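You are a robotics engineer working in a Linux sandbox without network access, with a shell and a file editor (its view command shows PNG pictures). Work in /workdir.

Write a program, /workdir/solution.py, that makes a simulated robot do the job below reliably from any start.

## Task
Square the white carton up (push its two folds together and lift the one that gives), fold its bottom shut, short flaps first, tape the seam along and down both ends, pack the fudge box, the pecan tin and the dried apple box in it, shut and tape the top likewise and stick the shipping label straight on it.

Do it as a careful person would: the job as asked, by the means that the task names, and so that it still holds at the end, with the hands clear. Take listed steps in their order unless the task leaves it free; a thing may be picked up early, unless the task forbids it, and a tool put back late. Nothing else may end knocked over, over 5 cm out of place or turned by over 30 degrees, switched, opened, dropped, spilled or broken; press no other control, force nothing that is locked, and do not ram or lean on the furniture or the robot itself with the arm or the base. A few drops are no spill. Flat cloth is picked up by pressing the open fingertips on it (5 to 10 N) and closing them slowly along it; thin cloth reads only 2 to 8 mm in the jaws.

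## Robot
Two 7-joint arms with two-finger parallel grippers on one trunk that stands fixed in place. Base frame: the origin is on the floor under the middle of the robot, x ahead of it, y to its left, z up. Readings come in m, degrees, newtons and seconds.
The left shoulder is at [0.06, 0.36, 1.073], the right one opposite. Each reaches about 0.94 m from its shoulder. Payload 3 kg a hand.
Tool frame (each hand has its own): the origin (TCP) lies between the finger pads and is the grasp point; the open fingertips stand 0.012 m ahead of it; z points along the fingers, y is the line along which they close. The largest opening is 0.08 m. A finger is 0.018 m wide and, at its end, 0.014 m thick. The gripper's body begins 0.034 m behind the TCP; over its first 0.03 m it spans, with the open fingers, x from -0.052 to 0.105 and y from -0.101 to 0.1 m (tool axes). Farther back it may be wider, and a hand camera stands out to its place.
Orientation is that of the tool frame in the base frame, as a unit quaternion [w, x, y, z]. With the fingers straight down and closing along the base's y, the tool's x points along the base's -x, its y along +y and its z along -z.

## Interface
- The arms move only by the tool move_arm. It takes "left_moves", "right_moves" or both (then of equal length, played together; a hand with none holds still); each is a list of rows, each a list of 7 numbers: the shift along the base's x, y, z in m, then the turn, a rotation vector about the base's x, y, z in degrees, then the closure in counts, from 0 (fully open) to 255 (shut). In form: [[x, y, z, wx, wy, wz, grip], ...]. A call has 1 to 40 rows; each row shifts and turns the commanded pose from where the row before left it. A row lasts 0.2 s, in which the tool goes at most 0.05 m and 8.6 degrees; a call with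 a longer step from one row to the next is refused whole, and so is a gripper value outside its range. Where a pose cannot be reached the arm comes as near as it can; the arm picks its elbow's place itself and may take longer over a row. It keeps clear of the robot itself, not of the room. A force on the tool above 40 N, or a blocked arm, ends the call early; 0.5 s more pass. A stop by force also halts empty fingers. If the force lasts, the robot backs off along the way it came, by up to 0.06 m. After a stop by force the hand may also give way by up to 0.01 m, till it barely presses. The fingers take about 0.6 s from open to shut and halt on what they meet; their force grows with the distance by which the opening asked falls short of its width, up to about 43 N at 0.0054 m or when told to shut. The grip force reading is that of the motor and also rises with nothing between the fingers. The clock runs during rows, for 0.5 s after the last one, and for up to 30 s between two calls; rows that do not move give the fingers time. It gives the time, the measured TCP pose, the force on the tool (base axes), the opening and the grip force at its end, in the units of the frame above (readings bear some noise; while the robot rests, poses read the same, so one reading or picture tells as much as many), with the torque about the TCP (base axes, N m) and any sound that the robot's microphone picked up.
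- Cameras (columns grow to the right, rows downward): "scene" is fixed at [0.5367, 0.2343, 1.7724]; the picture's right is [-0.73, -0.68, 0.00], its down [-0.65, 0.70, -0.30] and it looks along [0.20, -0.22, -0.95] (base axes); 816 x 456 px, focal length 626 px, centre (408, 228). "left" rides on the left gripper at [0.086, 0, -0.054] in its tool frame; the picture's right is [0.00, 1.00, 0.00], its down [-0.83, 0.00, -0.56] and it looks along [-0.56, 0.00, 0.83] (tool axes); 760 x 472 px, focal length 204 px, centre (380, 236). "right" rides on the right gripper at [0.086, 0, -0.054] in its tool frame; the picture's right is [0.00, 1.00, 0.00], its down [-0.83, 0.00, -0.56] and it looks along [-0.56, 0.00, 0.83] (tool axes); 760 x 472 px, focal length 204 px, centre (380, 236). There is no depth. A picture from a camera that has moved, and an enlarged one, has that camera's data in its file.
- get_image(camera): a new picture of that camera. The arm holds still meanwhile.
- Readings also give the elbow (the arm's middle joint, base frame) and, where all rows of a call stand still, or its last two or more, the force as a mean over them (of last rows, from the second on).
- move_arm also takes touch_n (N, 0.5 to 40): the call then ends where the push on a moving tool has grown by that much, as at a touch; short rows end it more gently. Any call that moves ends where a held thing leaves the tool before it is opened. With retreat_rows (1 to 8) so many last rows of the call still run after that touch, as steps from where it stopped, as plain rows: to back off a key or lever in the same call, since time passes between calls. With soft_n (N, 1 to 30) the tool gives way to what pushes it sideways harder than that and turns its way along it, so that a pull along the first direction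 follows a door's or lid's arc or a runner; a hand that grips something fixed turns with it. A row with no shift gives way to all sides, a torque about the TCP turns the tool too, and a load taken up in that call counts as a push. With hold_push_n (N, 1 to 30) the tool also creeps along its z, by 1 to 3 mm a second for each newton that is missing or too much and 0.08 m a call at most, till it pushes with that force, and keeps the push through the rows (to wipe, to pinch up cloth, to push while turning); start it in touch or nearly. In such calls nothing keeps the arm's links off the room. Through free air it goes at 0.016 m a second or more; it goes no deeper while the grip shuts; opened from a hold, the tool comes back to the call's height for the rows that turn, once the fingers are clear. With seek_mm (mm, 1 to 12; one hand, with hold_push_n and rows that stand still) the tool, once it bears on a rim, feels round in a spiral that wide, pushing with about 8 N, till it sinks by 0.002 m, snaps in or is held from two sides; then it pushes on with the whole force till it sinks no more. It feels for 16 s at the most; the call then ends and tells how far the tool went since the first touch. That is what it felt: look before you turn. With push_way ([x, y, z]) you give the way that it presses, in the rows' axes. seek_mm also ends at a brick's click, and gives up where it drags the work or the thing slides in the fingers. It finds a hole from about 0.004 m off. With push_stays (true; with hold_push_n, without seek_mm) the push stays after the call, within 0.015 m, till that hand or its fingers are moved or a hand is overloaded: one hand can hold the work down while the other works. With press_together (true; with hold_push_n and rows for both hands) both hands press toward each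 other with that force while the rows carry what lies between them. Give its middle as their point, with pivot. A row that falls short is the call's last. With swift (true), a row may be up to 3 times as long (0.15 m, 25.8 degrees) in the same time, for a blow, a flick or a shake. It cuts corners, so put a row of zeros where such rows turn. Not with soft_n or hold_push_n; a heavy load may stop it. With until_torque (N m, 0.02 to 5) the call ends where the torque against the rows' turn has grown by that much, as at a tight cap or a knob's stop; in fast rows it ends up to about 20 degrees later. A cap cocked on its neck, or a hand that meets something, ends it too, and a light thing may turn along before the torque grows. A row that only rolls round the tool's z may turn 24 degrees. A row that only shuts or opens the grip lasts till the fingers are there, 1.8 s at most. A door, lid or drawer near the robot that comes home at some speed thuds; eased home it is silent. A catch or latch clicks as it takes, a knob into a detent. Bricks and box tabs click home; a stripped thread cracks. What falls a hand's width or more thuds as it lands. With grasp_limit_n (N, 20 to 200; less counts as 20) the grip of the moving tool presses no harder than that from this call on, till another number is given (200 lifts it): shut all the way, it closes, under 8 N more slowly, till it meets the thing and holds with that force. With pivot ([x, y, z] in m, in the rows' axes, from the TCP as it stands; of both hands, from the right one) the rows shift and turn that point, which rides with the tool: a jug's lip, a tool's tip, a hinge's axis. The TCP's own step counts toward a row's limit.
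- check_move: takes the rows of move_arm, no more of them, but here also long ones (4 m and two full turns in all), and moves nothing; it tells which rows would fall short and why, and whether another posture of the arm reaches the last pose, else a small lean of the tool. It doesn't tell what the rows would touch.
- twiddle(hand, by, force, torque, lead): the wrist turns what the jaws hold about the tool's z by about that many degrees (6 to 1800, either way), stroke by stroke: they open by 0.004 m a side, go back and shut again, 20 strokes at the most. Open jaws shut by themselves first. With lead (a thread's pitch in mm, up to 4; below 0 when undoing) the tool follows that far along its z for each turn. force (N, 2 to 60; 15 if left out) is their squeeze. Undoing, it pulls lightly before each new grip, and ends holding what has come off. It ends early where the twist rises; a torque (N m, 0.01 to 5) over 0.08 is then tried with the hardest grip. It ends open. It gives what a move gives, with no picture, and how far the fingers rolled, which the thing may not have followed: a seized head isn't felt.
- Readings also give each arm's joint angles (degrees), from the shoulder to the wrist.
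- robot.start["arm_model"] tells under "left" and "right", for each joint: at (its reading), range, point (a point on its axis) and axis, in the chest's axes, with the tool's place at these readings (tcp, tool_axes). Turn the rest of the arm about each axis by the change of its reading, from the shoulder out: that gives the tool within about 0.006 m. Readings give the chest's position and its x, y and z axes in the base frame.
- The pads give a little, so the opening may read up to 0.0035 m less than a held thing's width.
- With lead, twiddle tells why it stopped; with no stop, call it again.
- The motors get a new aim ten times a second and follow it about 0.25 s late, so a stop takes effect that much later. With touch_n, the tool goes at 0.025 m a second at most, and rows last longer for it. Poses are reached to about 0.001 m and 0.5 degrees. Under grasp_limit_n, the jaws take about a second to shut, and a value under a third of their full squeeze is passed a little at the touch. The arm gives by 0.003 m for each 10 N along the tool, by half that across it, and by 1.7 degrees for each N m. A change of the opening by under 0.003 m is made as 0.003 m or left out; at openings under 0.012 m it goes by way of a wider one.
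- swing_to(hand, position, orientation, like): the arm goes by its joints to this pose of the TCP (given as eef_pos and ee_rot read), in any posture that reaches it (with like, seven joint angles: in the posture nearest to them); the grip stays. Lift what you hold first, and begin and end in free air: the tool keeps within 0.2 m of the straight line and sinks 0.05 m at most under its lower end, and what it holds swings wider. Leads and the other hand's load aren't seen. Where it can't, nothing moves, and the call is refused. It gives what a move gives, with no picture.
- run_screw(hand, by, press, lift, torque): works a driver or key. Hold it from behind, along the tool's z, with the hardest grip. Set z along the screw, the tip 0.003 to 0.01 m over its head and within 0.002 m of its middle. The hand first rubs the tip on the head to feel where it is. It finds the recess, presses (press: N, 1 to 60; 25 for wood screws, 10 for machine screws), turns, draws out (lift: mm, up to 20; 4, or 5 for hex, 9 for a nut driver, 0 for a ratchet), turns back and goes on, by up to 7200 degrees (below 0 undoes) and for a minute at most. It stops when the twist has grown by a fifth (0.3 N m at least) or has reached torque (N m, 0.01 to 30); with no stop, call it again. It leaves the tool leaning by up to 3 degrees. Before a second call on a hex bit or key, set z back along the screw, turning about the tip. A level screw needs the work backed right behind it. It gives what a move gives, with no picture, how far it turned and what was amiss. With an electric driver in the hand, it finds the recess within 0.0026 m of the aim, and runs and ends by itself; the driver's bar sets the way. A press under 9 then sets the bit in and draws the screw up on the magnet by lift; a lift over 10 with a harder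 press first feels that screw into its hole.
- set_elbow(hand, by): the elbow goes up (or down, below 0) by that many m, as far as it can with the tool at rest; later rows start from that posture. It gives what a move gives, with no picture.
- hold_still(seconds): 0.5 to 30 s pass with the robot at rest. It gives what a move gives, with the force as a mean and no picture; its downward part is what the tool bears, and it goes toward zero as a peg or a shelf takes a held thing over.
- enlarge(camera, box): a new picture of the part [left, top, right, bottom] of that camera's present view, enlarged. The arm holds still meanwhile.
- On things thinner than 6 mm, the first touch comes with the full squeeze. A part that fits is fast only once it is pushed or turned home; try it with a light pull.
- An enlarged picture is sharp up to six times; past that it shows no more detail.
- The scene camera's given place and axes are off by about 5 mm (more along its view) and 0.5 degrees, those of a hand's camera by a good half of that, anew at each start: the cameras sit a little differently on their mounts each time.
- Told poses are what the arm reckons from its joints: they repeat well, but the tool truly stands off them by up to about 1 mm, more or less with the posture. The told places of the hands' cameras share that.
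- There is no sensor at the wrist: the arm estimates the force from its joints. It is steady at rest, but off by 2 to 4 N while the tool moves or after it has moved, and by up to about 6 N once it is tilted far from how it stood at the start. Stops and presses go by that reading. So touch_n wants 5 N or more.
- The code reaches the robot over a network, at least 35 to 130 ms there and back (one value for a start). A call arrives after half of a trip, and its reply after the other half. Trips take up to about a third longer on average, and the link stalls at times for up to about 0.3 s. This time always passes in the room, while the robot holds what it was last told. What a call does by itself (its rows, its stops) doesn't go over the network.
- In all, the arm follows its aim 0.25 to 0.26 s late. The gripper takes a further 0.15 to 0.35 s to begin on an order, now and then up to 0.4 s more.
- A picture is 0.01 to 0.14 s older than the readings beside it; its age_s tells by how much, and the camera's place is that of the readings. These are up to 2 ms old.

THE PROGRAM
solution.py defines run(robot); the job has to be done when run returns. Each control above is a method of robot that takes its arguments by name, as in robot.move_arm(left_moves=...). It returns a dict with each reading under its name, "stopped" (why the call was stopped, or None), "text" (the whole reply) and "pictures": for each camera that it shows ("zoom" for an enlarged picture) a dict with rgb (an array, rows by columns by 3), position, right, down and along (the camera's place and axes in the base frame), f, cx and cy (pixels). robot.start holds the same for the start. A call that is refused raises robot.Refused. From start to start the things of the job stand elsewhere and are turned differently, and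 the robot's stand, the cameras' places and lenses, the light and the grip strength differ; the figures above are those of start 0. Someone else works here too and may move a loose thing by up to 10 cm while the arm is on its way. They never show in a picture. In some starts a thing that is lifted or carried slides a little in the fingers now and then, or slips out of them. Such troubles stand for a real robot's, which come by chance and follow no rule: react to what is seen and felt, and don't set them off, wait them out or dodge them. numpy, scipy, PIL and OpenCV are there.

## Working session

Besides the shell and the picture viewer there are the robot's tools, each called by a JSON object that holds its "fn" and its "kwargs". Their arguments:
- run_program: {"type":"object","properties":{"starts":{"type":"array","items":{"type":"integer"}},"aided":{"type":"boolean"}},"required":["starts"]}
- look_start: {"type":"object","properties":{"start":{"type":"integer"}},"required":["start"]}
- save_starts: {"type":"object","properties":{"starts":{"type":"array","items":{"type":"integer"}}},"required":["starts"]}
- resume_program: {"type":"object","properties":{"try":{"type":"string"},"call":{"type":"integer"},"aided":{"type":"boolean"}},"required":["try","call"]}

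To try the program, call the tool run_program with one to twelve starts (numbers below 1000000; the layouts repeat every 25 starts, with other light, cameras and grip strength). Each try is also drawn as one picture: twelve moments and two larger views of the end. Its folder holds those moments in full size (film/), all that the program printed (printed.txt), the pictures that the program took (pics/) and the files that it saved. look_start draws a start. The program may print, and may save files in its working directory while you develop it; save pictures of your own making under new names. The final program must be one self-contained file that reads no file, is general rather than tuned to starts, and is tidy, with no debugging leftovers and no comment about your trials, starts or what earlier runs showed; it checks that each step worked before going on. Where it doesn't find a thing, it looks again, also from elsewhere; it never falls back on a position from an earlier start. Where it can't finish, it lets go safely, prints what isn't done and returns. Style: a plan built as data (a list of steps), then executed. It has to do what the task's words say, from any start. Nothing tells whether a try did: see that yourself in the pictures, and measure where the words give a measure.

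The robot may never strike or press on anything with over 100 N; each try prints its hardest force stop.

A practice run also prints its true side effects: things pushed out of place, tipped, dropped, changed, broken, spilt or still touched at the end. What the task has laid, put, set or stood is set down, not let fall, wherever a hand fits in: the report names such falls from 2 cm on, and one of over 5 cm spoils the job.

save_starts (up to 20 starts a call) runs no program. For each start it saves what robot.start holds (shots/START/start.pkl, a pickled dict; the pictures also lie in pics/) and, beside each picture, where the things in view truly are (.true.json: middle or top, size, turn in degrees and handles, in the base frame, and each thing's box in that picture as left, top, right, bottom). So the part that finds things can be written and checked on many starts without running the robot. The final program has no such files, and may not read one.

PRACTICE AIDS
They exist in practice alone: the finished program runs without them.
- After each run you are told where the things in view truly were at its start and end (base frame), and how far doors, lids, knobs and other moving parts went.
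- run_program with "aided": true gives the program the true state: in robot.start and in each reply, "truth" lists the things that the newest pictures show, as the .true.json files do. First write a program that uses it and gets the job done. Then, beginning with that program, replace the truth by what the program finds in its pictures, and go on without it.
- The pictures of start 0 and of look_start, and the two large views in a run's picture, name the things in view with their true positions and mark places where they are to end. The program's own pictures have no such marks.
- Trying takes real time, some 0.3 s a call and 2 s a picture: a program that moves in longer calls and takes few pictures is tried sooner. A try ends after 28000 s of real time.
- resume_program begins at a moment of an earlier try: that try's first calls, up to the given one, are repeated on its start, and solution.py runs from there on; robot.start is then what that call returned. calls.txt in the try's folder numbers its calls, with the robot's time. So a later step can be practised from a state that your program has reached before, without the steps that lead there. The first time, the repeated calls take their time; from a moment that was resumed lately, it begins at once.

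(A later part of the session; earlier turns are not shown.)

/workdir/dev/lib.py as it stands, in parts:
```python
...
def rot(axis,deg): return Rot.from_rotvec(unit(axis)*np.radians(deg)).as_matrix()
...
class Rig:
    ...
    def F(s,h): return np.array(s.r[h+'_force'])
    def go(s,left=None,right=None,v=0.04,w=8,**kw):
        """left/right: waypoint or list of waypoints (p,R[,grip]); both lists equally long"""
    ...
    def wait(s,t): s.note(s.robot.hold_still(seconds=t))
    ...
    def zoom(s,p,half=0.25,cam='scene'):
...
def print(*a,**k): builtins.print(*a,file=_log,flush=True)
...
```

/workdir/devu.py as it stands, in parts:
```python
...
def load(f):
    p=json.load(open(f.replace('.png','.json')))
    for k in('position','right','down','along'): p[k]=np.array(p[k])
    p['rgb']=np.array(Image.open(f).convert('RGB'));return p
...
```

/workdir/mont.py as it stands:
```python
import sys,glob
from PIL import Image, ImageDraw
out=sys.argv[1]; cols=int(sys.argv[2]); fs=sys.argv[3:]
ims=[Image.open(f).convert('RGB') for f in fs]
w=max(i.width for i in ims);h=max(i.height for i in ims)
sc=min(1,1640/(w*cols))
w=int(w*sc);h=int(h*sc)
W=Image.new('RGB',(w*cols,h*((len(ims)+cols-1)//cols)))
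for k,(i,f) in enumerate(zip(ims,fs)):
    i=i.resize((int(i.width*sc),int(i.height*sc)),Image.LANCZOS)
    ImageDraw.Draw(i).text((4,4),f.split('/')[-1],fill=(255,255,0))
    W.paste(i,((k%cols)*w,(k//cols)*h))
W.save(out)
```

View /workdir/v/a.png

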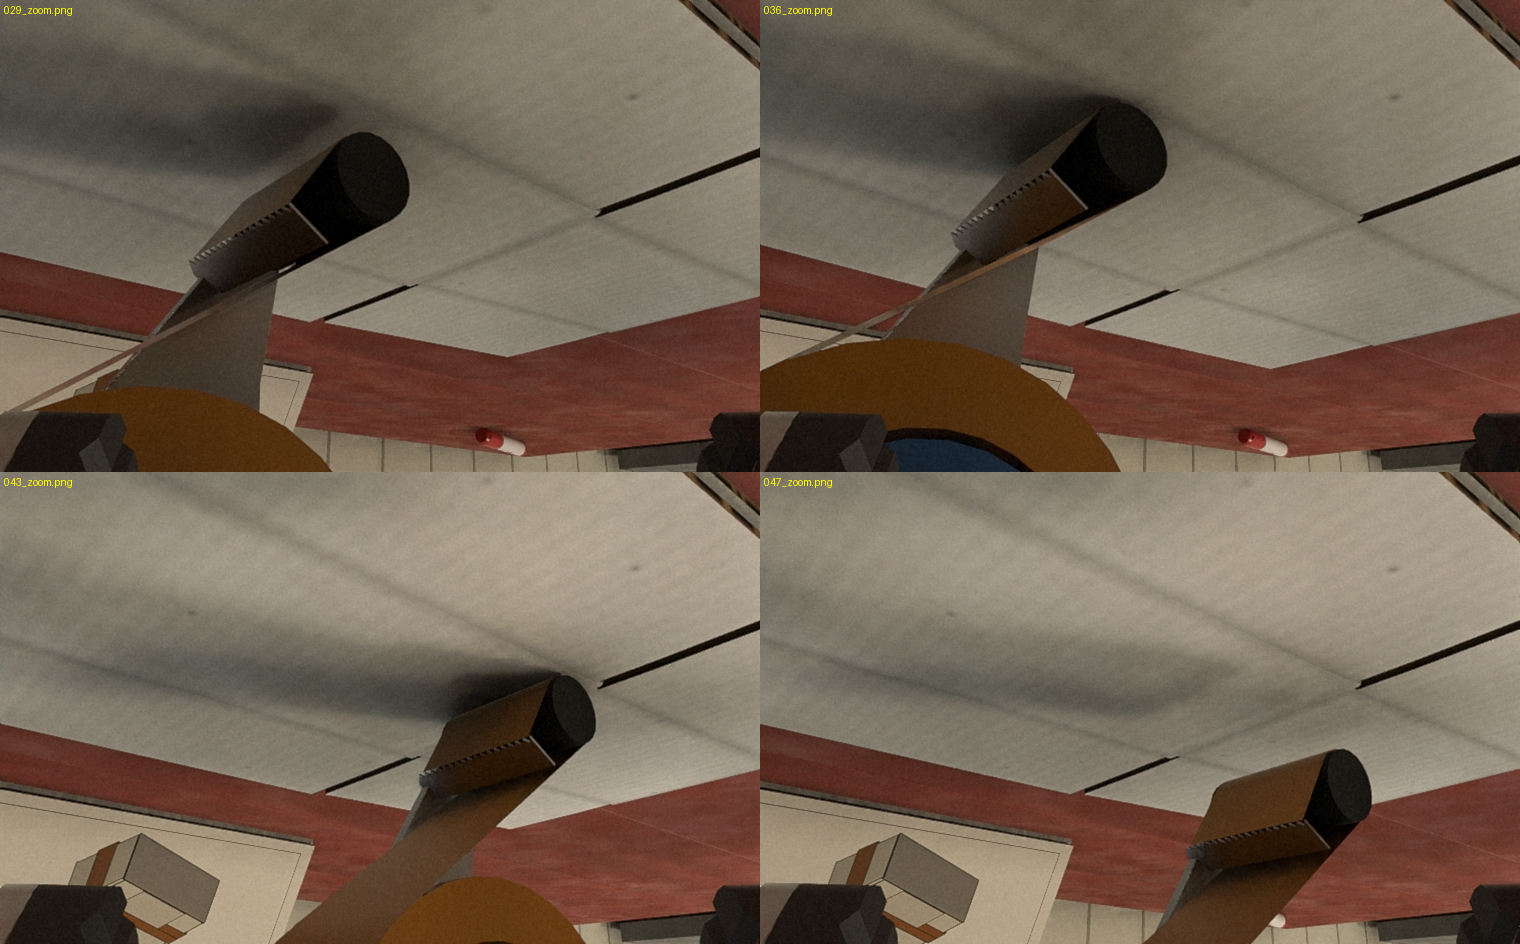

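```bash
cd /workdir && ls && cat dev/lib.py && ls dev && cat mk.sh last.sh
```

```text
__pycache__
dev
devk.py
devu.py
last.sh
lay.py
mk.sh
mont.py
pics
runs
shots
solution.py
start0
tab.py
v
import numpy as np, json, math
from scipy.spatial.transform import Rotation as Rot
np.set_printoptions(precision=4,suppress=True,linewidth=160)
X,Y,Z=np.eye(3)
TZ=0.74
def unit(v): v=np.asarray(v,float);return v/np.linalg.norm(v)
def q2R(q): return Rot.from_quat([q[1],q[2],q[3],q[0]]).as_matrix()
def R2q(R): q=Rot.from_matrix(R).as_quat();return [float(q[3]),float(q[0]),float(q[1]),float(q[2])]
def rot(axis,deg): return Rot.from_rotvec(unit(axis)*np.radians(deg)).as_matrix()
def rv(R): return Rot.from_matrix(R).as_rotvec(degrees=True)
def tool(z,cam):
    z=unit(z);x=np.asarray(cam,float);x=unit(x-z*(x@z));return np.column_stack([x,np.cross(z,x),z])
DOWN=tool(-Z,-X)
def G(w): return float(np.clip(255*(1-w/0.08),0,255))
def proj(pic,p):
    d=np.array(p)-pic['position'];z=d@pic['along']
    return pic['cx']+pic['f']*(d@pic['right'])/z,pic['cy']+pic['f']*(d@pic['down'])/z
MODEL={'left': {'at': [12.37, -9.96, 6.52, 143.21, 1.65, 46.58, 17.62], 'range': [[-164.0, 164.0], [-99.0, 99.0], [-164.0, 164.0], [6.0, 174.0], [-164.0, 164.0], [-33.0, 179.0], [-209.0, 119.0]], 'point': [[0.06, 0.36, 0.0], [0.06, 0.36, 0.0], [0.0066, 0.3717, 0.3112], [0.0835, 0.3453, 0.3254], [0.4028, 0.2408, 0.122], [0.4028, 0.2408, 0.122], [0.4869, 0.2139, 0.0152]], 'axis': [[0.0, 0.0, -1.0], [0.2142, 0.9768, 0.0], [0.1689, -0.037, -0.9849], [0.3221, 0.9465, 0.0196], [-0.6931, 0.2216, 0.6859], [0.3033, 0.9529, -0.0013], [-0.0014, 0.0019, 1.0]], 'slides': [False, False, False, False, False, False, False], 'tcp': [0.487, 0.2137, -0.0848], 'tool_axes': [[-1.0, 0.0007, -0.0014], [0.0007, 1.0, -0.0019], [0.0014, -0.0019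, -1.0]]}, 'right': {'at': [9.7, -14.13, 7.4, 135.96, 2.13, 58.09, 15.73], 'range': [[-164.0, 164.0], [-99.0, 99.0], [-164.0, 164.0], [6.0, 174.0], [-164.0, 164.0], [-33.0, 179.0], [-209.0, 119.0]], 'point': [[0.06, -0.36, 0.0], [0.06, -0.36, 0.0], [-0.016, -0.373, 0.3064], [0.0604, -0.3492, 0.3264], [0.4152, -0.2459, 0.1933], [0.4152, -0.2459, 0.1933], [0.4999, -0.222, 0.0863]], 'axis': [[0.0, 0.0, 1.0], [-0.1685, 0.9857, 0.0], [-0.2406, -0.0411, 0.9698], [-0.2902, 0.9565, -0.0314], [0.8168, 0.2304, -0.5288], [-0.2714, 0.9625, 0.0002], [-0.0003, 0.0001, -1.0]], 'slides': [False, False, False, False, False, False, False], 'tcp': [0.4998, -0.222, -0.0137], 'tool_axes': [[-1.0, -0.0003, 0.0003], [-0.0003, 1.0, 0.0001], [-0.0003, 0.0001, -1.0]]}}
class Arm:
    def __init__(s,m,chest,axes):
        A=np.array(axes,float).T;c=np.array(chest,float)
        s.at=np.radians(m['at']);s.lo,s.hi=np.radians(np.array(m['range'],float)).T
        s.pt=np.array(m['point'])@A.T+c;ax=np.array(m['axis'])@A.T;s.ax=ax/np.linalg.norm(ax,axis=1)[:,None]
        s.tcp=A@np.array(m['tcp'])+c;U,_,Vt=np.linalg.svd(A@np.array(m['tool_axes']).T);s.R=U@Vt
        s.K=np.array([[[0,-a[2],a[1]],[a[2],0,-a[0]],[-a[1],a[0],0]] for a in s.ax]);s.K2=s.K@s.K
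    def fk(s,q):
        d=q-s.at;E=np.eye(3)+np.sin(d)[:,None,None]*s.K+(1-np.cos(d))[:,None,None]*s.K2
        R=np.eye(3);t=np.zeros(3);P=np.empty((7,3));A=np.empty((7,3))
        for i in range(7):
            P[i]=R@s.pt[i]+t;A[i]=R@s.ax[i];R=R@E[i];t=P[i]-R@s.pt[i]
        return R@s.tcp+t,R@s.R,P,A
    def ik(s,p,R,q,iters=60,margin=0.03):
        q=np.array(q,float)
        for _ in range(iters):
            p1,R1,P,A=s.fk(q);e=np.r_[p-p1,0.3*np.radians(rv(R@R1.T))]
            n=np.linalg.norm(e)
            if n<3e-4: break
            J=np.vstack([np.cross(A,p1-P).T,0.3*A.T])
            if n>0.08: e=e*0.08/n
            dq=J.T@np.linalg.solve(J@J.T+4e-4*np.eye(6),e)
            stuck=((q<=s.lo+margin)&(dq<0))|((q>=s.hi-margin)&(dq>0))
            if stuck.any():
                J[:,stuck]=0;dq=J.T@np.linalg.solve(J@J.T+4e-4*np.eye(6),e)
            q=np.clip(q+dq,s.lo+margin,s.hi-margin)
        return q,n
    def follow(s,q,poses):
        worst=0
        for p,R in poses:
            q=np.array(q);q[2]*=0.9
            q,n=s.ik(p,R,q,25);worst=max(worst,n)
        return q,worst
def arc(p0,R0,p1,R1,extra,step=.04,turn=8.):
    a=np.cross(R0[:,2],R1[:,2]);ang=math.degrees(math.atan2(np.linalg.norm(a),R0[:,2]@R1[:,2]));a=unit(a) if ang>1e-3 else X
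    tw=rv((rot(a,ang)@R0).T@R1)[2]
    if extra: tw-=360*np.sign(tw)
    n=int(max(np.linalg.norm(p1-p0)/step,math.hypot(ang,tw)/turn))+1
    return [(p0+(p1-p0)*k/n,rot(a,ang*k/n)@R0@rot(Z,tw*k/n)) for k in range(1,n+1)]

class Rig:
    def __init__(s,robot,grip=(0,0)):
        s.robot=robot;s.r=robot.start;s.grip={'left':grip[0],'right':grip[1]};s.T={};s.cmd={};s.note(s.r);s.sync();s.n=0
        M=robot.start.get('arm_model') or MODEL;s.arm={h:Arm(M[h],[0,0,1.073],np.eye(3)) for h in M}
    def pose(s,h): return np.array(s.r[h+'_eef_pos']),q2R(s.r[h+'_ee_rot'])
    def sync(s):
        for h in('left','right'): s.cmd[h]=s.pose(h)
    def note(s,r):
        if 'left_eef_pos' in r: s.r=r
        s.seen=set()
        for t in r.get('truth',[]) or []: s.T[t['name']]=t;s.seen.add(t['name'])
    def F(s,h): return np.array(s.r[h+'_force'])
    def go(s,left=None,right=None,v=0.04,w=8,**kw):
        """left/right: waypoint or list of waypoints (p,R[,grip]); both lists equally long"""
        W={h:([x] if isinstance(x,tuple) else list(x)) for h,x in(('left',left),('right',right)) if x is not None}
        n=max(len(x) for x in W.values());rows={h:[] for h in W};cur={h:s.cmd[h] for h in W}
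        for i in range(n):
            d={};k=1
            for h in W:
                wp=W[h][min(i,len(W[h])-1)]
                p=cur[h][0] if wp[0] is None else np.array(wp[0],float);R=cur[h][1] if wp[1] is None else wp[1]
                if len(wp)>2: s.grip[h]=wp[2]
                d[h]=(p-cur[h][0],rv(R@cur[h][1].T));cur[h]=(p,R)
                k=max(k,math.ceil(np.linalg.norm(d[h][0])/v-1e-6),math.ceil(np.linalg.norm(d[h][1])/w-1e-6))
            for h in W: rows[h]+=[[*map(float,d[h][0]/k),*map(float,d[h][1]/k),float(s.grip[h])]]*k
        m=len(next(iter(rows.values())))
        for a in range(0,m,40):
            r=s.robot.move_arm(**{h+'_moves':rows[h][a:a+40] for h in W},**kw);s.note(r);s.n+=1
            if r['stopped']:
                print('  STOP:',r['stopped']);s.sync();return False
        s.cmd.update(cur)
        for h in W:
            e=s.pose(h)[0]-cur[h][0]
            if np.linalg.norm(e)>0.02: print('  off',h,e,rv(s.pose(h)[1]@cur[h][1].T))
            if 'short' in r['text'].split('clock')[0]: print('  TEXT',r['text'].split('clock')[0]);s.cmd[h]=s.pose(h)
        if any(k in kw for k in('hold_push_n','soft_n')): s.sync()
        return True
    def route(s,h,wps):
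        q=np.radians(s.r[h+'_joint angles']);p0,R0=s.cmd[h];out=[]
        for wp in wps:
            p=p0 if wp[0] is None else np.array(wp[0],float);R=R0 if wp[1] is None else wp[1];best=None
            for extra in(0,1):
                ps=arc(p0,R0,p,R,extra);q1,e=s.arm[h].follow(q,ps)
                c=e*1000+extra*2+max(0,abs(math.degrees(q1[6])+45)-150)*.3+abs(math.degrees(q1[2]))*.03
                if best is None or c<best[0]: best=(c,ps,q1,e)
                if c<2: break
            if best[3]>.003: print('  route doubtful',h,p,round(best[3],3),np.degrees(best[2]).round())
            out+=[x+tuple(wp[2:]) for x in best[1]];q=best[2];p0,R0=p,R
        return out
    def fly(s,left=None,right=None):
        W={h:s.route(h,[x] if isinstance(x,tuple) else x) for h,x in(('left',left),('right',right)) if x is not None}
        return s.go(**W,v=.049,w=8.5)
    def swing(s,h,p,R,like=None):
        kw={} if like is None else {'like':list(map(float,like))}
        r=s.robot.swing_to(hand=h,position=list(map(float,p)),orientation=R2q(R),**kw);s.note(r);s.cmd[h]=(np.array(p),R)
    def wait(s,t): s.note(s.robot.hold_still(seconds=t))
    def pic(s,cam): r=s.robot.get_image(camera=cam);s.note(r);return r['pictures'][cam]
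    def zoom(s,p,half=0.25,cam='scene'):
        pic=s.robot.start['pictures'].get(cam) if cam=='scene' and 'scene' in s.robot.start['pictures'] else None
        if pic is None:
            pic=getattr(s,'sc',None) if cam=='scene' else None
            if pic is None:
                pic=s.pic(cam)
                if cam=='scene': s.sc=pic
        u,v=proj(pic,p);w=pic['f']*half/((np.array(p)-pic['position'])@pic['along']);H,Wd=pic['rgb'].shape[:2];h=w*H/Wd
        w=min(w,Wd/2);h=min(h,H/2);u=np.clip(u,w,Wd-w);v=np.clip(v,h,H-h)
        r=s.robot.enlarge(camera=cam,box=[int(u-w),int(v-h),int(u+w),int(v+h)]);s.note(r);return r['pictures']['zoom']
    def show(s,tag=''):
        a=' '.join(f"{n[13:].replace('bottom','B').replace('top','T').replace(' flap','').replace(' ','')}={t['now']:.0f}" for n,t in sorted(s.T.items()) if 'now' in t and n in s.seen)
        c=s.T.get('white carton inside') if 'white carton inside' in s.seen else None
        print(f"[{s.r['clock']:.0f}s] {tag}: {a} | in {c and (c['top'],c['yaw'])} | FL {s.F('left')} FR {s.F('right')}")
import builtins,sys
_log=open('log.txt','w')
def print(*a,**k): builtins.print(*a,file=_log,flush=True)
def run(robot):
    try: main(robot)
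    except Exception:
        import traceback;print(traceback.format_exc());builtins.print('EXC')
def wall(g):
    t=g.T
    for n,f in(('white carton left wall',0),('white carton right wall',0),('white carton back wall',1)):
        if n in g.seen: return round(180-t[n]['now'] if f else t[n]['now'],1)
def frame0(g):
    t=g.T['white carton inside'];a=np.radians(t['yaw']);u=-np.array([np.cos(a),np.sin(a),0]);v=np.cross(u,Z)
    C=np.array(t['top'])+v*0.044;C[2]=TZ
    return u,v,lambda a,b,c:C+a*u+b*v+c*Z
def cs(d): return math.cos(math.radians(d))
def sn(d): return math.sin(math.radians(d))
def J(g,h): return np.array(g.r[h+'_joint angles'])
def gun_tool(a,c,s=45):   # tool orientation for gun axes a, c
    return tool(a*sn(s)-c*cs(s),a*cs(s)+c*sn(s))
CAMP=np.array([.086,0,-.054]);CAMA=unit([-.5625,0,.8268])
def view(eye,at,up=Z):
    al=unit(np.array(at)-np.array(eye));xx=unit(np.array(up)-al*(np.array(up)@al))
    z=al*CAMA[2]+xx*(-CAMA[0]);R=tool(z,xx);return (np.array(eye)-R@CAMP,R)
e1.py
e2.py
lib.py
#!/bin/bash
cat dev/lib.py "$@" > solution.py && python3 -m py_compile solution.py
#!/bin/bash
# last.sh cols npics nruns
ds=$(ls -d runs/* | sort -t/ -k2 -n | tail -${3:-1}); fs=""
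for d in $ds; do echo "== $d $(date +%T)"; cat $d/log.txt; fs="$fs $(ls $d/pics/*zoom*.png 2>/dev/null | tail -${2:-12})"; done
[ -n "${fs// /}" ] && python3 mont.py v/a.png ${1:-3} $fs; true
```

View /workdir/start0/pics/000_scene.png

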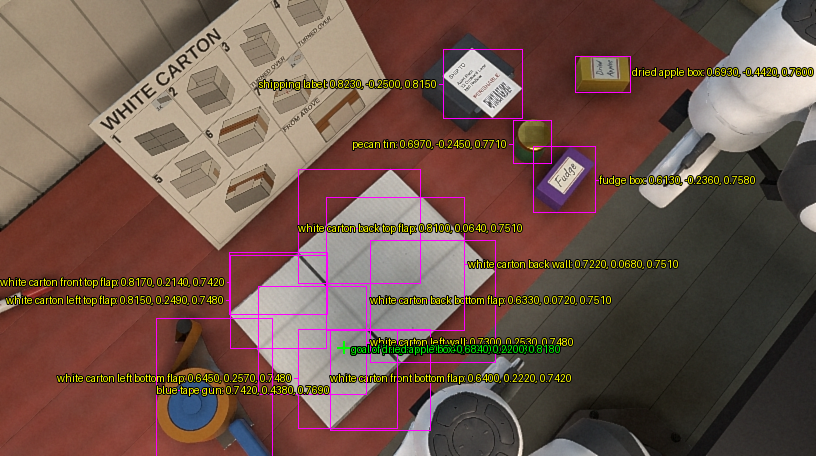

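```bash
cd /workdir && cat dev/e1.py; echo ------; cat dev/e2.py; ls runs; ls v; cat runs/014_start14/log.txt; cat runs/014_start14/printed.txt | head -30; ls runs/014_start14 runs/014_start14/pics runs/013_start14/pics
```

```text
def main(robot):
    g=Rig(robot,(G(.03),255));u,v,P=frame0(g)
    n='white carton back bottom flap'
    t=g.T[n];H=np.array(t['pivot']);print(t)
    R=tool(-Z,u)
    g.go(right=[(H-u*.1+Z*.1,None,255),(H-v*.045+Z*.06,R)])
    def tip(a,r): return (H-v*r*cs(a)-Z*r*sn(a)+(Z*cs(a)-v*sn(a))*.003+Z*.012-v*.012*sn(a),R)
    for a in(20,35,50,70,85):
        g.go(right=[tip(b,.035) for b in range(0,a+1,5)],v=.01);m=g.T[n]['now'];g.show(f'fold {a}')
        g.go(right=[tip(b,.035) for b in range(a,-20,-5)],v=.01);g.wait(1);g.show('  free')
    g.wait(20);g.show('20 s later')
    g.zoom(P(0,0,.07),.3)
------
def main(robot):
    g=Rig(robot,(255,0));g.pic('left');t=g.T['blue tape gun'];p,R=g.pose('left')
    a=rot(Y,8)@(-Z);c=rot(Y,8)@(-X);b=np.cross(c,a);Gr=np.column_stack([a,b,c])
    roller=np.array(t['handles'][0])+a*.235-b*.034
    pr=R.T@(roller-p);Rg=R.T@Gr
    def gp(x,phi):  # roller centre at x; gun turned by phi toward the blade
        Gw=rot(X,phi)@np.column_stack([-Z,-Y,-X]);Rt=Gw@Rg.T;return (np.array(x)-Rt@pr,Rt)
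    print(pr,Rg)
    g.fly(right=[(np.array([.5,-.15,1.0]),DOWN),view([.56,-.10,.86],[.72,.04,.76],-Z)]);print(J(g,'right'))
    g.go(left=[gp([.72,.2,.86],-10),gp([.72,.0,.80],-10),gp([.72,0,.772],-10)]);print(J(g,'left'));g.wait(.5);F0=g.F('left');print(F0)
    g.zoom([.72,.03,.77],.12,'right')
    for z in(.766,.764,.762,.760):
        g.go(left=gp([.72,0,z],-10),v=.002);print(z,g.F('left')-F0,g.pose('left')[0]-g.cmd['left'][0])
    g.zoom([.72,.03,.77],.12,'right')
    for y in(.02,.04,.06,.09):
        g.go(left=gp([.72,y,.760],-10),v=.005);print(y,g.F('left')-F0,g.pose('left')[0]-g.cmd['left'][0],g.T['white carton inside']['top'],g.r['text'].split('clock')[0])
    g.zoom([.72,.03,.77],.12,'right')
    g.go(left=gp([.72,.09,.79],-10),v=.005);print('lift',g.F('left')-F0,g.T['white carton inside']['top'])
    g.zoom([.72,.03,.77],.12,'right')
    print([t for t in g.T.values() if 'tape' in t['name']])
003_start25
004_start0
005_start25
007_start37
008_start37
009_start37
010_start37
010_start62
011_start37
012_start14
013_start14
014_start14
a.png
m0.png
m12.png
m18.png
m20.png
m6.png
[0.1716 0.0296 0.142 ] [[ 0.8004 -0.0157  0.5993]
 [-0.0164 -0.9999 -0.0042]
 [ 0.5993 -0.0065 -0.8005]]
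[ 14.7  32.7  14.8 121.4   1.9  -2.5 -18.4]
[ 150.7  -57.6 -105.6  106.2 -120.9   53.1  103. ]
[ 2.4  0.6 -5.9]
0.766 [-0.5 -0.3  1.8] [-0.0005 -0.0004 -0.0002]
0.764 [-0.6 -0.9  1.7] [-0.0001 -0.      0.0002]
0.762 [ 0.2 -1.6  5.8] [-0.0011 -0.0003  0.001 ]
0.76 [-0.2 -1.4  9.7] [-0.0012 -0.0003  0.003 ]
0.02 [ 1.8 -2.2 10.6] [-0.001  -0.0015  0.0032] [0.696, 0.14, 0.822] 
0.04 [ 0.9 -0.6 11.2] [-0.0013 -0.0016  0.0038] [0.696, 0.142, 0.818] 
0.06 [-0.7 -1.4 11.4] [-0.001  -0.0004  0.0039] [0.696, 0.142, 0.818] 
0.09 [ 2.  -0.8 11.5] [-0.0013 -0.0009  0.0038] [0.696, 0.142, 0.818] 
lift [ 0.  -0.2  0.5] [0.696, 0.142, 0.818]
[{'name': 'blue tape gun', 'centre': [0.719, 0.065, 0.938], 'size': [0.307, 0.125, 0.058], 'yaw': -94.0, 'tilt': 89, 'foot_top_z': [0.776, 1.101], 'handles': [[0.72, 0.098, 1.028]]}]
runs/013_start14/pics:
000_left.json
000_left.png
000_right.json
000_right.png
000_scene.json
000_scene.png
002_left.json
002_left.png
008_zoom.json
008_zoom.png
012_left.json
012_left.png
017_left.json
017_left.png
020_right.json
020_right.png
021_zoom.json
021_zoom.png

runs/014_start14:
calls.txt
film
film.png
log.txt
pics
printed.txt
solution.py

runs/014_start14/pics:
022_zoom.json
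022_zoom.png
023_left.json
023_left.png
028_right.json
028_right.png
029_zoom.json
029_zoom.png
035_right.json
035_right.png
036_zoom.json
036_zoom.png
042_right.json
042_right.png
043_zoom.json
043_zoom.png
046_right.json
046_right.png
047_zoom.json
047_zoom.png
```

```bash
cd /workdir && cat shots/0/*scene*.true.json 2>/dev/null | head -100; ls shots/0 shots/0/pics
```

```text
shots/0:
pics
start.pkl

shots/0/pics:
000_left.json
000_left.png
000_left.true.json
000_right.json
000_right.png
000_right.true.json
000_scene.json
000_scene.png
000_scene.true.json
```

```bash
cd /workdir && python3 -c "
import json
for t in json.load(open('shots/0/pics/000_scene.true.json')): print(t)
" ; python3 mont.py v/a.png 2 runs/013_start14/pics/021_zoom.png runs/014_start14/pics/029_zoom.png runs/014_start14/pics/043_zoom.png runs/014_start14/pics/047_zoom.png
```

```text
time_s
things
```

View /workdir/v/a.png

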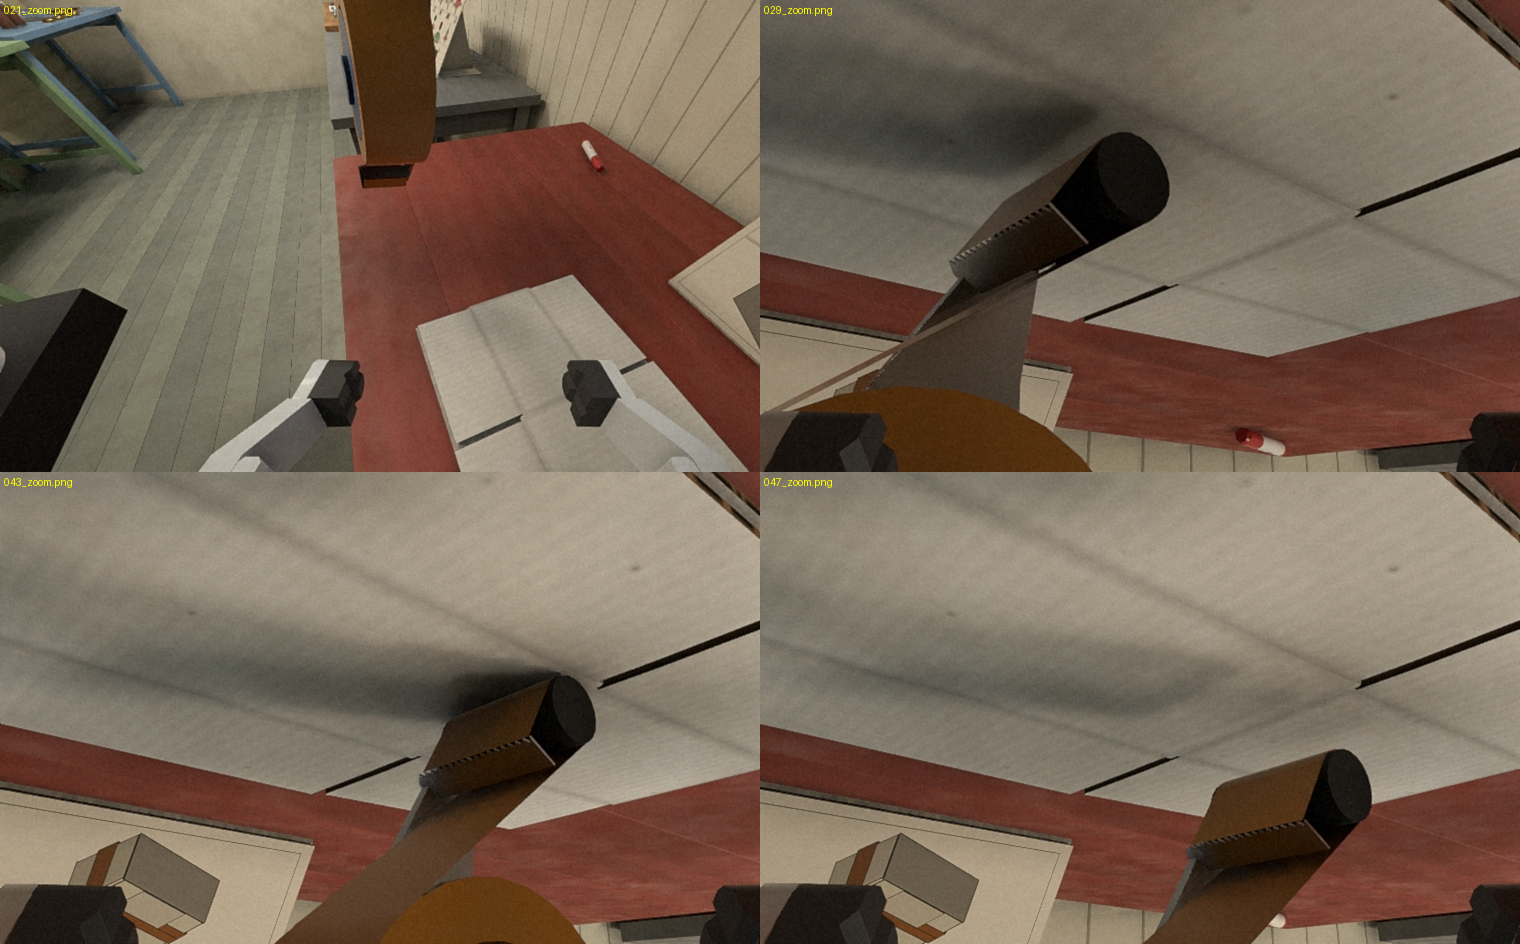

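```bash
cd /workdir && cut -c1-200 runs/014_start14/calls.txt | head -50; python3 -c "
import json
for t in json.load(open('shots/14/pics/000_scene.true.json'))['things']: print(t)
"
```

```text
1 2.2 s move_arm
2 2.2 s get_image
3 10.0 s move_arm
4 11.8 s move_arm
5 13.2 s move_arm
6 14.2 s hold_still
7 14.3 s enlarge
8 16.3 s move_arm
9 18.9 s hold_still
10 18.9 s get_image
11 21.1 s move_arm
12 26.3 s move_arm
13 27.9 s hold_still
14 27.9 s get_image
15 31.9 s move_arm
16 32.0 s get_image
17 32.1 s enlarge
18 32.1 s get_image
19 37.5 s move_arm
20 40.8 s move_arm
21 41.9 s hold_still
22 41.9 s get_image
23 42.0 s enlarge
24 43.2 s move_arm
25 44.0 s move_arm
26 44.8 s move_arm
27 45.5 s move_arm
28 45.6 s get_image
29 45.7 s enlarge
30 47.1 s move_arm
31 48.4 s move_arm
32 49.8 s move_arm
33 51.6 s move_arm
34 51.6 s get_image
35 51.7 s enlarge
36 53.5 s move_arm
37 53.6 s get_image
38 53.6 s enlarge
{'name': 'fudge box', 'centre': [0.709, -0.354, 0.758], 'size': [0.1, 0.052, 0.036], 'yaw': 6.0, 'tilt': 0, 'foot_top_z': [0.74, 0.776], 'box': [529, 208, 568, 260]}
{'name': 'white carton inside', 'top': [0.696, 0.142, 0.818], 'size': [0.208, 0.138], 'yaw': -90.0}
{'name': 'pecan tin', 'centre': [0.604, -0.224, 0.771], 'size': [0.056, 0.056, 0.062], 'yaw': 53.0, 'tilt': 0, 'foot_top_z': [0.74, 0.802], 'box': [482, 270, 512, 302]}
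{'name': 'dried apple box', 'centre': [0.556, -0.345, 0.76], 'size': [0.05, 0.085, 0.04], 'yaw': 163.0, 'tilt': 0, 'foot_top_z': [0.74, 0.78], 'box': [533, 298, 563, 316]}
{'name': 'shipping label', 'centre': [0.769, -0.222, 0.815], 'size': [0.076, 0.114, 0.0], 'yaw': -77.0, 'tilt': 0, 'foot_top_z': [0.814, 0.816], 'box': [461, 177, 513, 236]}
{'name': 'white carton left bottom flap', 'centre': [0.655, 0.177, 0.748], 'handles': [[0.626, 0.153, 0.749]], 'moves': 'turns', 'axis': [0.01, -1.0, 0.03], 'pivot': [0.693, 0.178, 0.748], 'now': 0.0, 'shut_open': [90.0, 0.0], 'box': [272, 264, 341, 306]}
{'name': 'white carton front bottom flap', 'centre': [0.652, 0.142, 0.742], 'handles': [[0.622, 0.178, 0.742]], 'moves': 'turns', 'axis': [-0.01, 1.0, 0.0], 'pivot': [0.69, 0.142, 0.742], 'now': 0.0, 'shut_open': [90.0, 0.0], 'box': [287, 267, 374, 308]}
{'name': 'white carton left wall', 'centre': [0.74, 0.178, 0.748], 'moves': 'turns', 'axis': [-1.0, -0.01, 0.0], 'pivot': [0.741, 0.103, 0.749], 'now': 2.0, 'shut_open': [90.0, 0.0], 'box': [268, 223, 339, 269]}
{'name': 'blue tape gun', 'centre': [0.738, 0.376, 0.769], 'size': [0.307, 0.125, 0.058], 'yaw': 3.0, 'tilt': 0, 'foot_top_z': [0.74, 0.798], 'handles': [[0.646, 0.354, 0.769]], 'box': [196, 181, 236, 232]}
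{'name': 'white carton left top flap', 'centre': [0.825, 0.178, 0.748], 'handles': [[0.855, 0.179, 0.748]], 'moves': 'turns', 'axis': [-0.01, 1.0, -0.03], 'pivot': [0.787, 0.178, 0.748], 'now': 0.0, 'shut_open': [90.0, 0.0], 'box': [268, 191, 335, 231]}
{'name': 'white carton back bottom flap', 'centre': [0.653, -0.008, 0.751], 'handles': [[0.623, -0.044, 0.751]], 'moves': 'turns', 'axis': [0.01, -1.0, 0.0], 'pivot': [0.691, -0.008, 0.751], 'now': 0.0, 'shut_open': [90.0, 0.0], 'box': [341, 255, 444, 301]}
{'name': 'white carton front top flap', 'centre': [0.829, 0.143, 0.742], 'handles': [[0.859, 0.144, 0.742]], 'moves': 'turns', 'axis': [0.01, -1.0, 0.0], 'pivot': [0.791, 0.143, 0.742], 'now': 0.0, 'shut_open': [90.0, 0.0], 'box': [268, 190, 337, 222]}
{'name': 'white carton back wall', 'centre': [0.742, -0.007, 0.751], 'moves': 'turns', 'axis': [-1.0, -0.01, 0.0], 'pivot': [0.742, -0.117, 0.749], 'now': 178.0, 'shut_open': [90.0, 0.0], 'box': [335, 210, 441, 267]}
{'name': 'white carton right bottom flap', 'centre': [0.657, -0.043, 0.744], 'handles': [[0.627, -0.019, 0.744]], 'moves': 'turns', 'axis': [-0.01, 1.0, -0.03], 'pivot': [0.695, -0.043, 0.744], 'now': -0.0, 'shut_open': [90.0, 0.0]}
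{'name': 'label feeder', 'centre': [0.794, -0.216, 0.777], 'size': [0.12, 0.118, 0.075], 'yaw': -77.0, 'tilt': 0, 'foot_top_z': [0.74, 0.815], 'box': [445, 163, 517, 235]}
{'name': 'white carton back top flap', 'centre': [0.83, -0.007, 0.751], 'handles': [[0.86, -0.006, 0.751]], 'moves': 'turns', 'axis': [-0.01, 1.0, 0.0], 'pivot': [0.792, -0.007, 0.751], 'now': 0.0, 'shut_open': [90.0, 0.0], 'box': [334, 178, 433, 221]}
```

```bash
cd /workdir && cat > dev/e2.py <<'E'
def main(robot):
    g=Rig(robot,(255,0))
    pr=np.array([0.1716,0.0296,0.142]);Rg=np.array([[0.8004,-0.0157,0.5993],[-0.0164,-0.9999,-0.0042],[0.5993,-0.0065,-0.8005]])
    U,_,V=np.linalg.svd(Rg);Rg=U@V
    def gp(x,phi):
        Gw=rot(X,phi)@np.column_stack([-Z,-Y,-X]);Rt=Gw@Rg.T;return (np.array(x)-Rt@pr,Rt)
    print(gp([.72,0,.77],30)[0],gp([.72,0,.77],-30)[0])
    for phi,dy in((20,.04),(36,.04),(-40,.04),(0,-.03)):
        g.go(left=[gp([.72,0,.785],phi),gp([.72,0,.772],phi)]);g.wait(.5);F0=g.F('left')
        z=.770
        while z>.75:
            z-=.002;g.go(left=gp([.72,0,z],phi),v=.002);f=g.F('left')-F0
            if f[2]>16: break
        print(phi,z,f);g.wait(1.5)
        g.go(left=gp([.72,dy,z],phi),v=.005);print(' rolled',g.F('left')-F0,g.r['text'].split('clock')[0])
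        g.zoom([.72,.02,.77],.1,'right')
        g.go(left=gp([.72,dy,.785],phi),v=.005);print(' lift',g.F('left')-F0,g.T['white carton inside']['top'])
        g.zoom([.72,.02,.77],.1,'right')
    print([t for t in g.T.values() if 'tape' in t['name']])
E
./mk.sh dev/e2.py
```

```text
(no output)
```

{"fn": "resume_program", "kwargs": {"try": "014_start14", "call": 21, "aided": true}}

```text
start 14: the program ran to its end; ended at 110 s after 76 calls; force stops 0; side effects: gift gun is still touched; picture: runs/015_start14/film.png
truly, at the start (base frame, m): fudge box middle [0.709, -0.354, 0.758], turned 6.0 degrees; white carton inside top [0.696, 0.142, 0.818], turned -90.0 degrees; pecan tin middle [0.604, -0.224, 0.771], turned 53.0 degrees; dried apple box middle [0.556, -0.345, 0.76], turned 163.0 degrees; shipping label middle [0.769, -0.222, 0.815], turned -77.0 degrees; white carton left bottom flap middle [0.655, 0.177, 0.748], turned to 0.0 degrees (shut 90.0, open 0.0); white carton front bottom flap middle [0.652, 0.142, 0.742], turned to 0.0 degrees (shut 90.0, open 0.0); white carton left wall middle [0.74, 0.178, 0.748], turned to 2.0 degrees (shut 90.0, open 0.0); blue tape gun middle [0.738, 0.376, 0.769], turned 3.0 degrees; white carton left top flap middle [0.825, 0.178, 0.748], turned to 0.0 degrees (shut 90.0, open 0.0); white carton back bottom flap middle [0.653, -0.008, 0.751], turned to 0.0 degrees (shut 90.0, open 0.0); white carton front top flap middle [0.829, 0.143, 0.742], turned to 0.0 degrees (shut 90.0, open 0.0); white carton back wall middle [0.742, -0.007, 0.751], turned to 178.0 degrees (shut 90.0, open 0.0); white carton right bottom flap middle [0.657, -0.043, 0.744], turned to -0.0 degrees (shut 90.0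, open 0.0); label feeder middle [0.794, -0.216, 0.777], turned -77.0 degrees; white carton back top flap middle [0.83, -0.007, 0.751], turned to 0.0 degrees (shut 90.0, open 0.0)
truly, at the end (base frame, m): fudge box middle [0.709, -0.354, 0.758], turned 6.0 degrees; white carton inside top [0.696, 0.142, 0.818], turned -90.0 degrees; pecan tin middle [0.604, -0.224, 0.771], turned 53.0 degrees; dried apple box middle [0.556, -0.345, 0.76], turned 163.0 degrees; shipping label middle [0.769, -0.222, 0.815], turned -77.0 degrees; blue tape gun middle [0.719, 0.011, 1.042], turned -91.0 degrees; white carton back bottom flap middle [0.653, -0.008, 0.751], turned to 0.0 degrees (shut 90.0, open 0.0); white carton back wall middle [0.742, -0.007, 0.751], turned to 178.0 degrees (shut 90.0, open 0.0); white carton front bottom flap middle [0.652, 0.142, 0.742], turned to 0.0 degrees (shut 90.0, open 0.0); white carton back top flap middle [0.83, -0.007, 0.751], turned to 0.0 degrees (shut 90.0, open 0.0); white carton left bottom flap middle [0.655, 0.177, 0.748], turned to 0.0 degrees (shut 90.0, open 0.0); label feeder middle [0.794, -0.216, 0.777], turned -77.0 degrees; white carton left wall middle [0.74, 0.178, 0.748], turned to 2.0 degrees (shut 90.0, open 0.0); white carton left top flap middle [0.825, 0.178, 0.748], turned to 0.0 degrees (shut 90.0, open 0.0); leaflet middle [1.09, -0.021, 0.873], turned -90.0 degrees
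truly, parts that move: white carton left bottom flap turns from 90 (shut) to 0 (open) degrees: 0 at the start, 0 to 0 on the way, 0 at the end; white carton front bottom flap turns from 90 (shut) to 0 (open) degrees: 0 at the start, 0 to 0 on the way, 0 at the end; white carton left wall turns from 90 (shut) to 0 (open) degrees: 2 at the start, 2 to 2 on the way, 2 at the end; white carton left top flap turns from 90 (shut) to 0 (open) degrees: 0 at the start, 0 to 0 on the way, 0 at the end; white carton back bottom flap turns from 90 (shut) to 0 (open) degrees: 0 at the start, 0 to 0 on the way, 0 at the end; white carton front top flap turns from 90 (shut) to 0 (open) degrees: 0 at the start, 0 to 0 on the way, 0 at the end; white carton back wall turns from 90 (shut) to 0 (open) degrees: 178 at the start, 178 to 178 on the way, 178 at the end; white carton right bottom flap turns from 90 (shut) to 0 (open) degrees: -0 at the start, -0 to -0 on the way, -0 at the end
```

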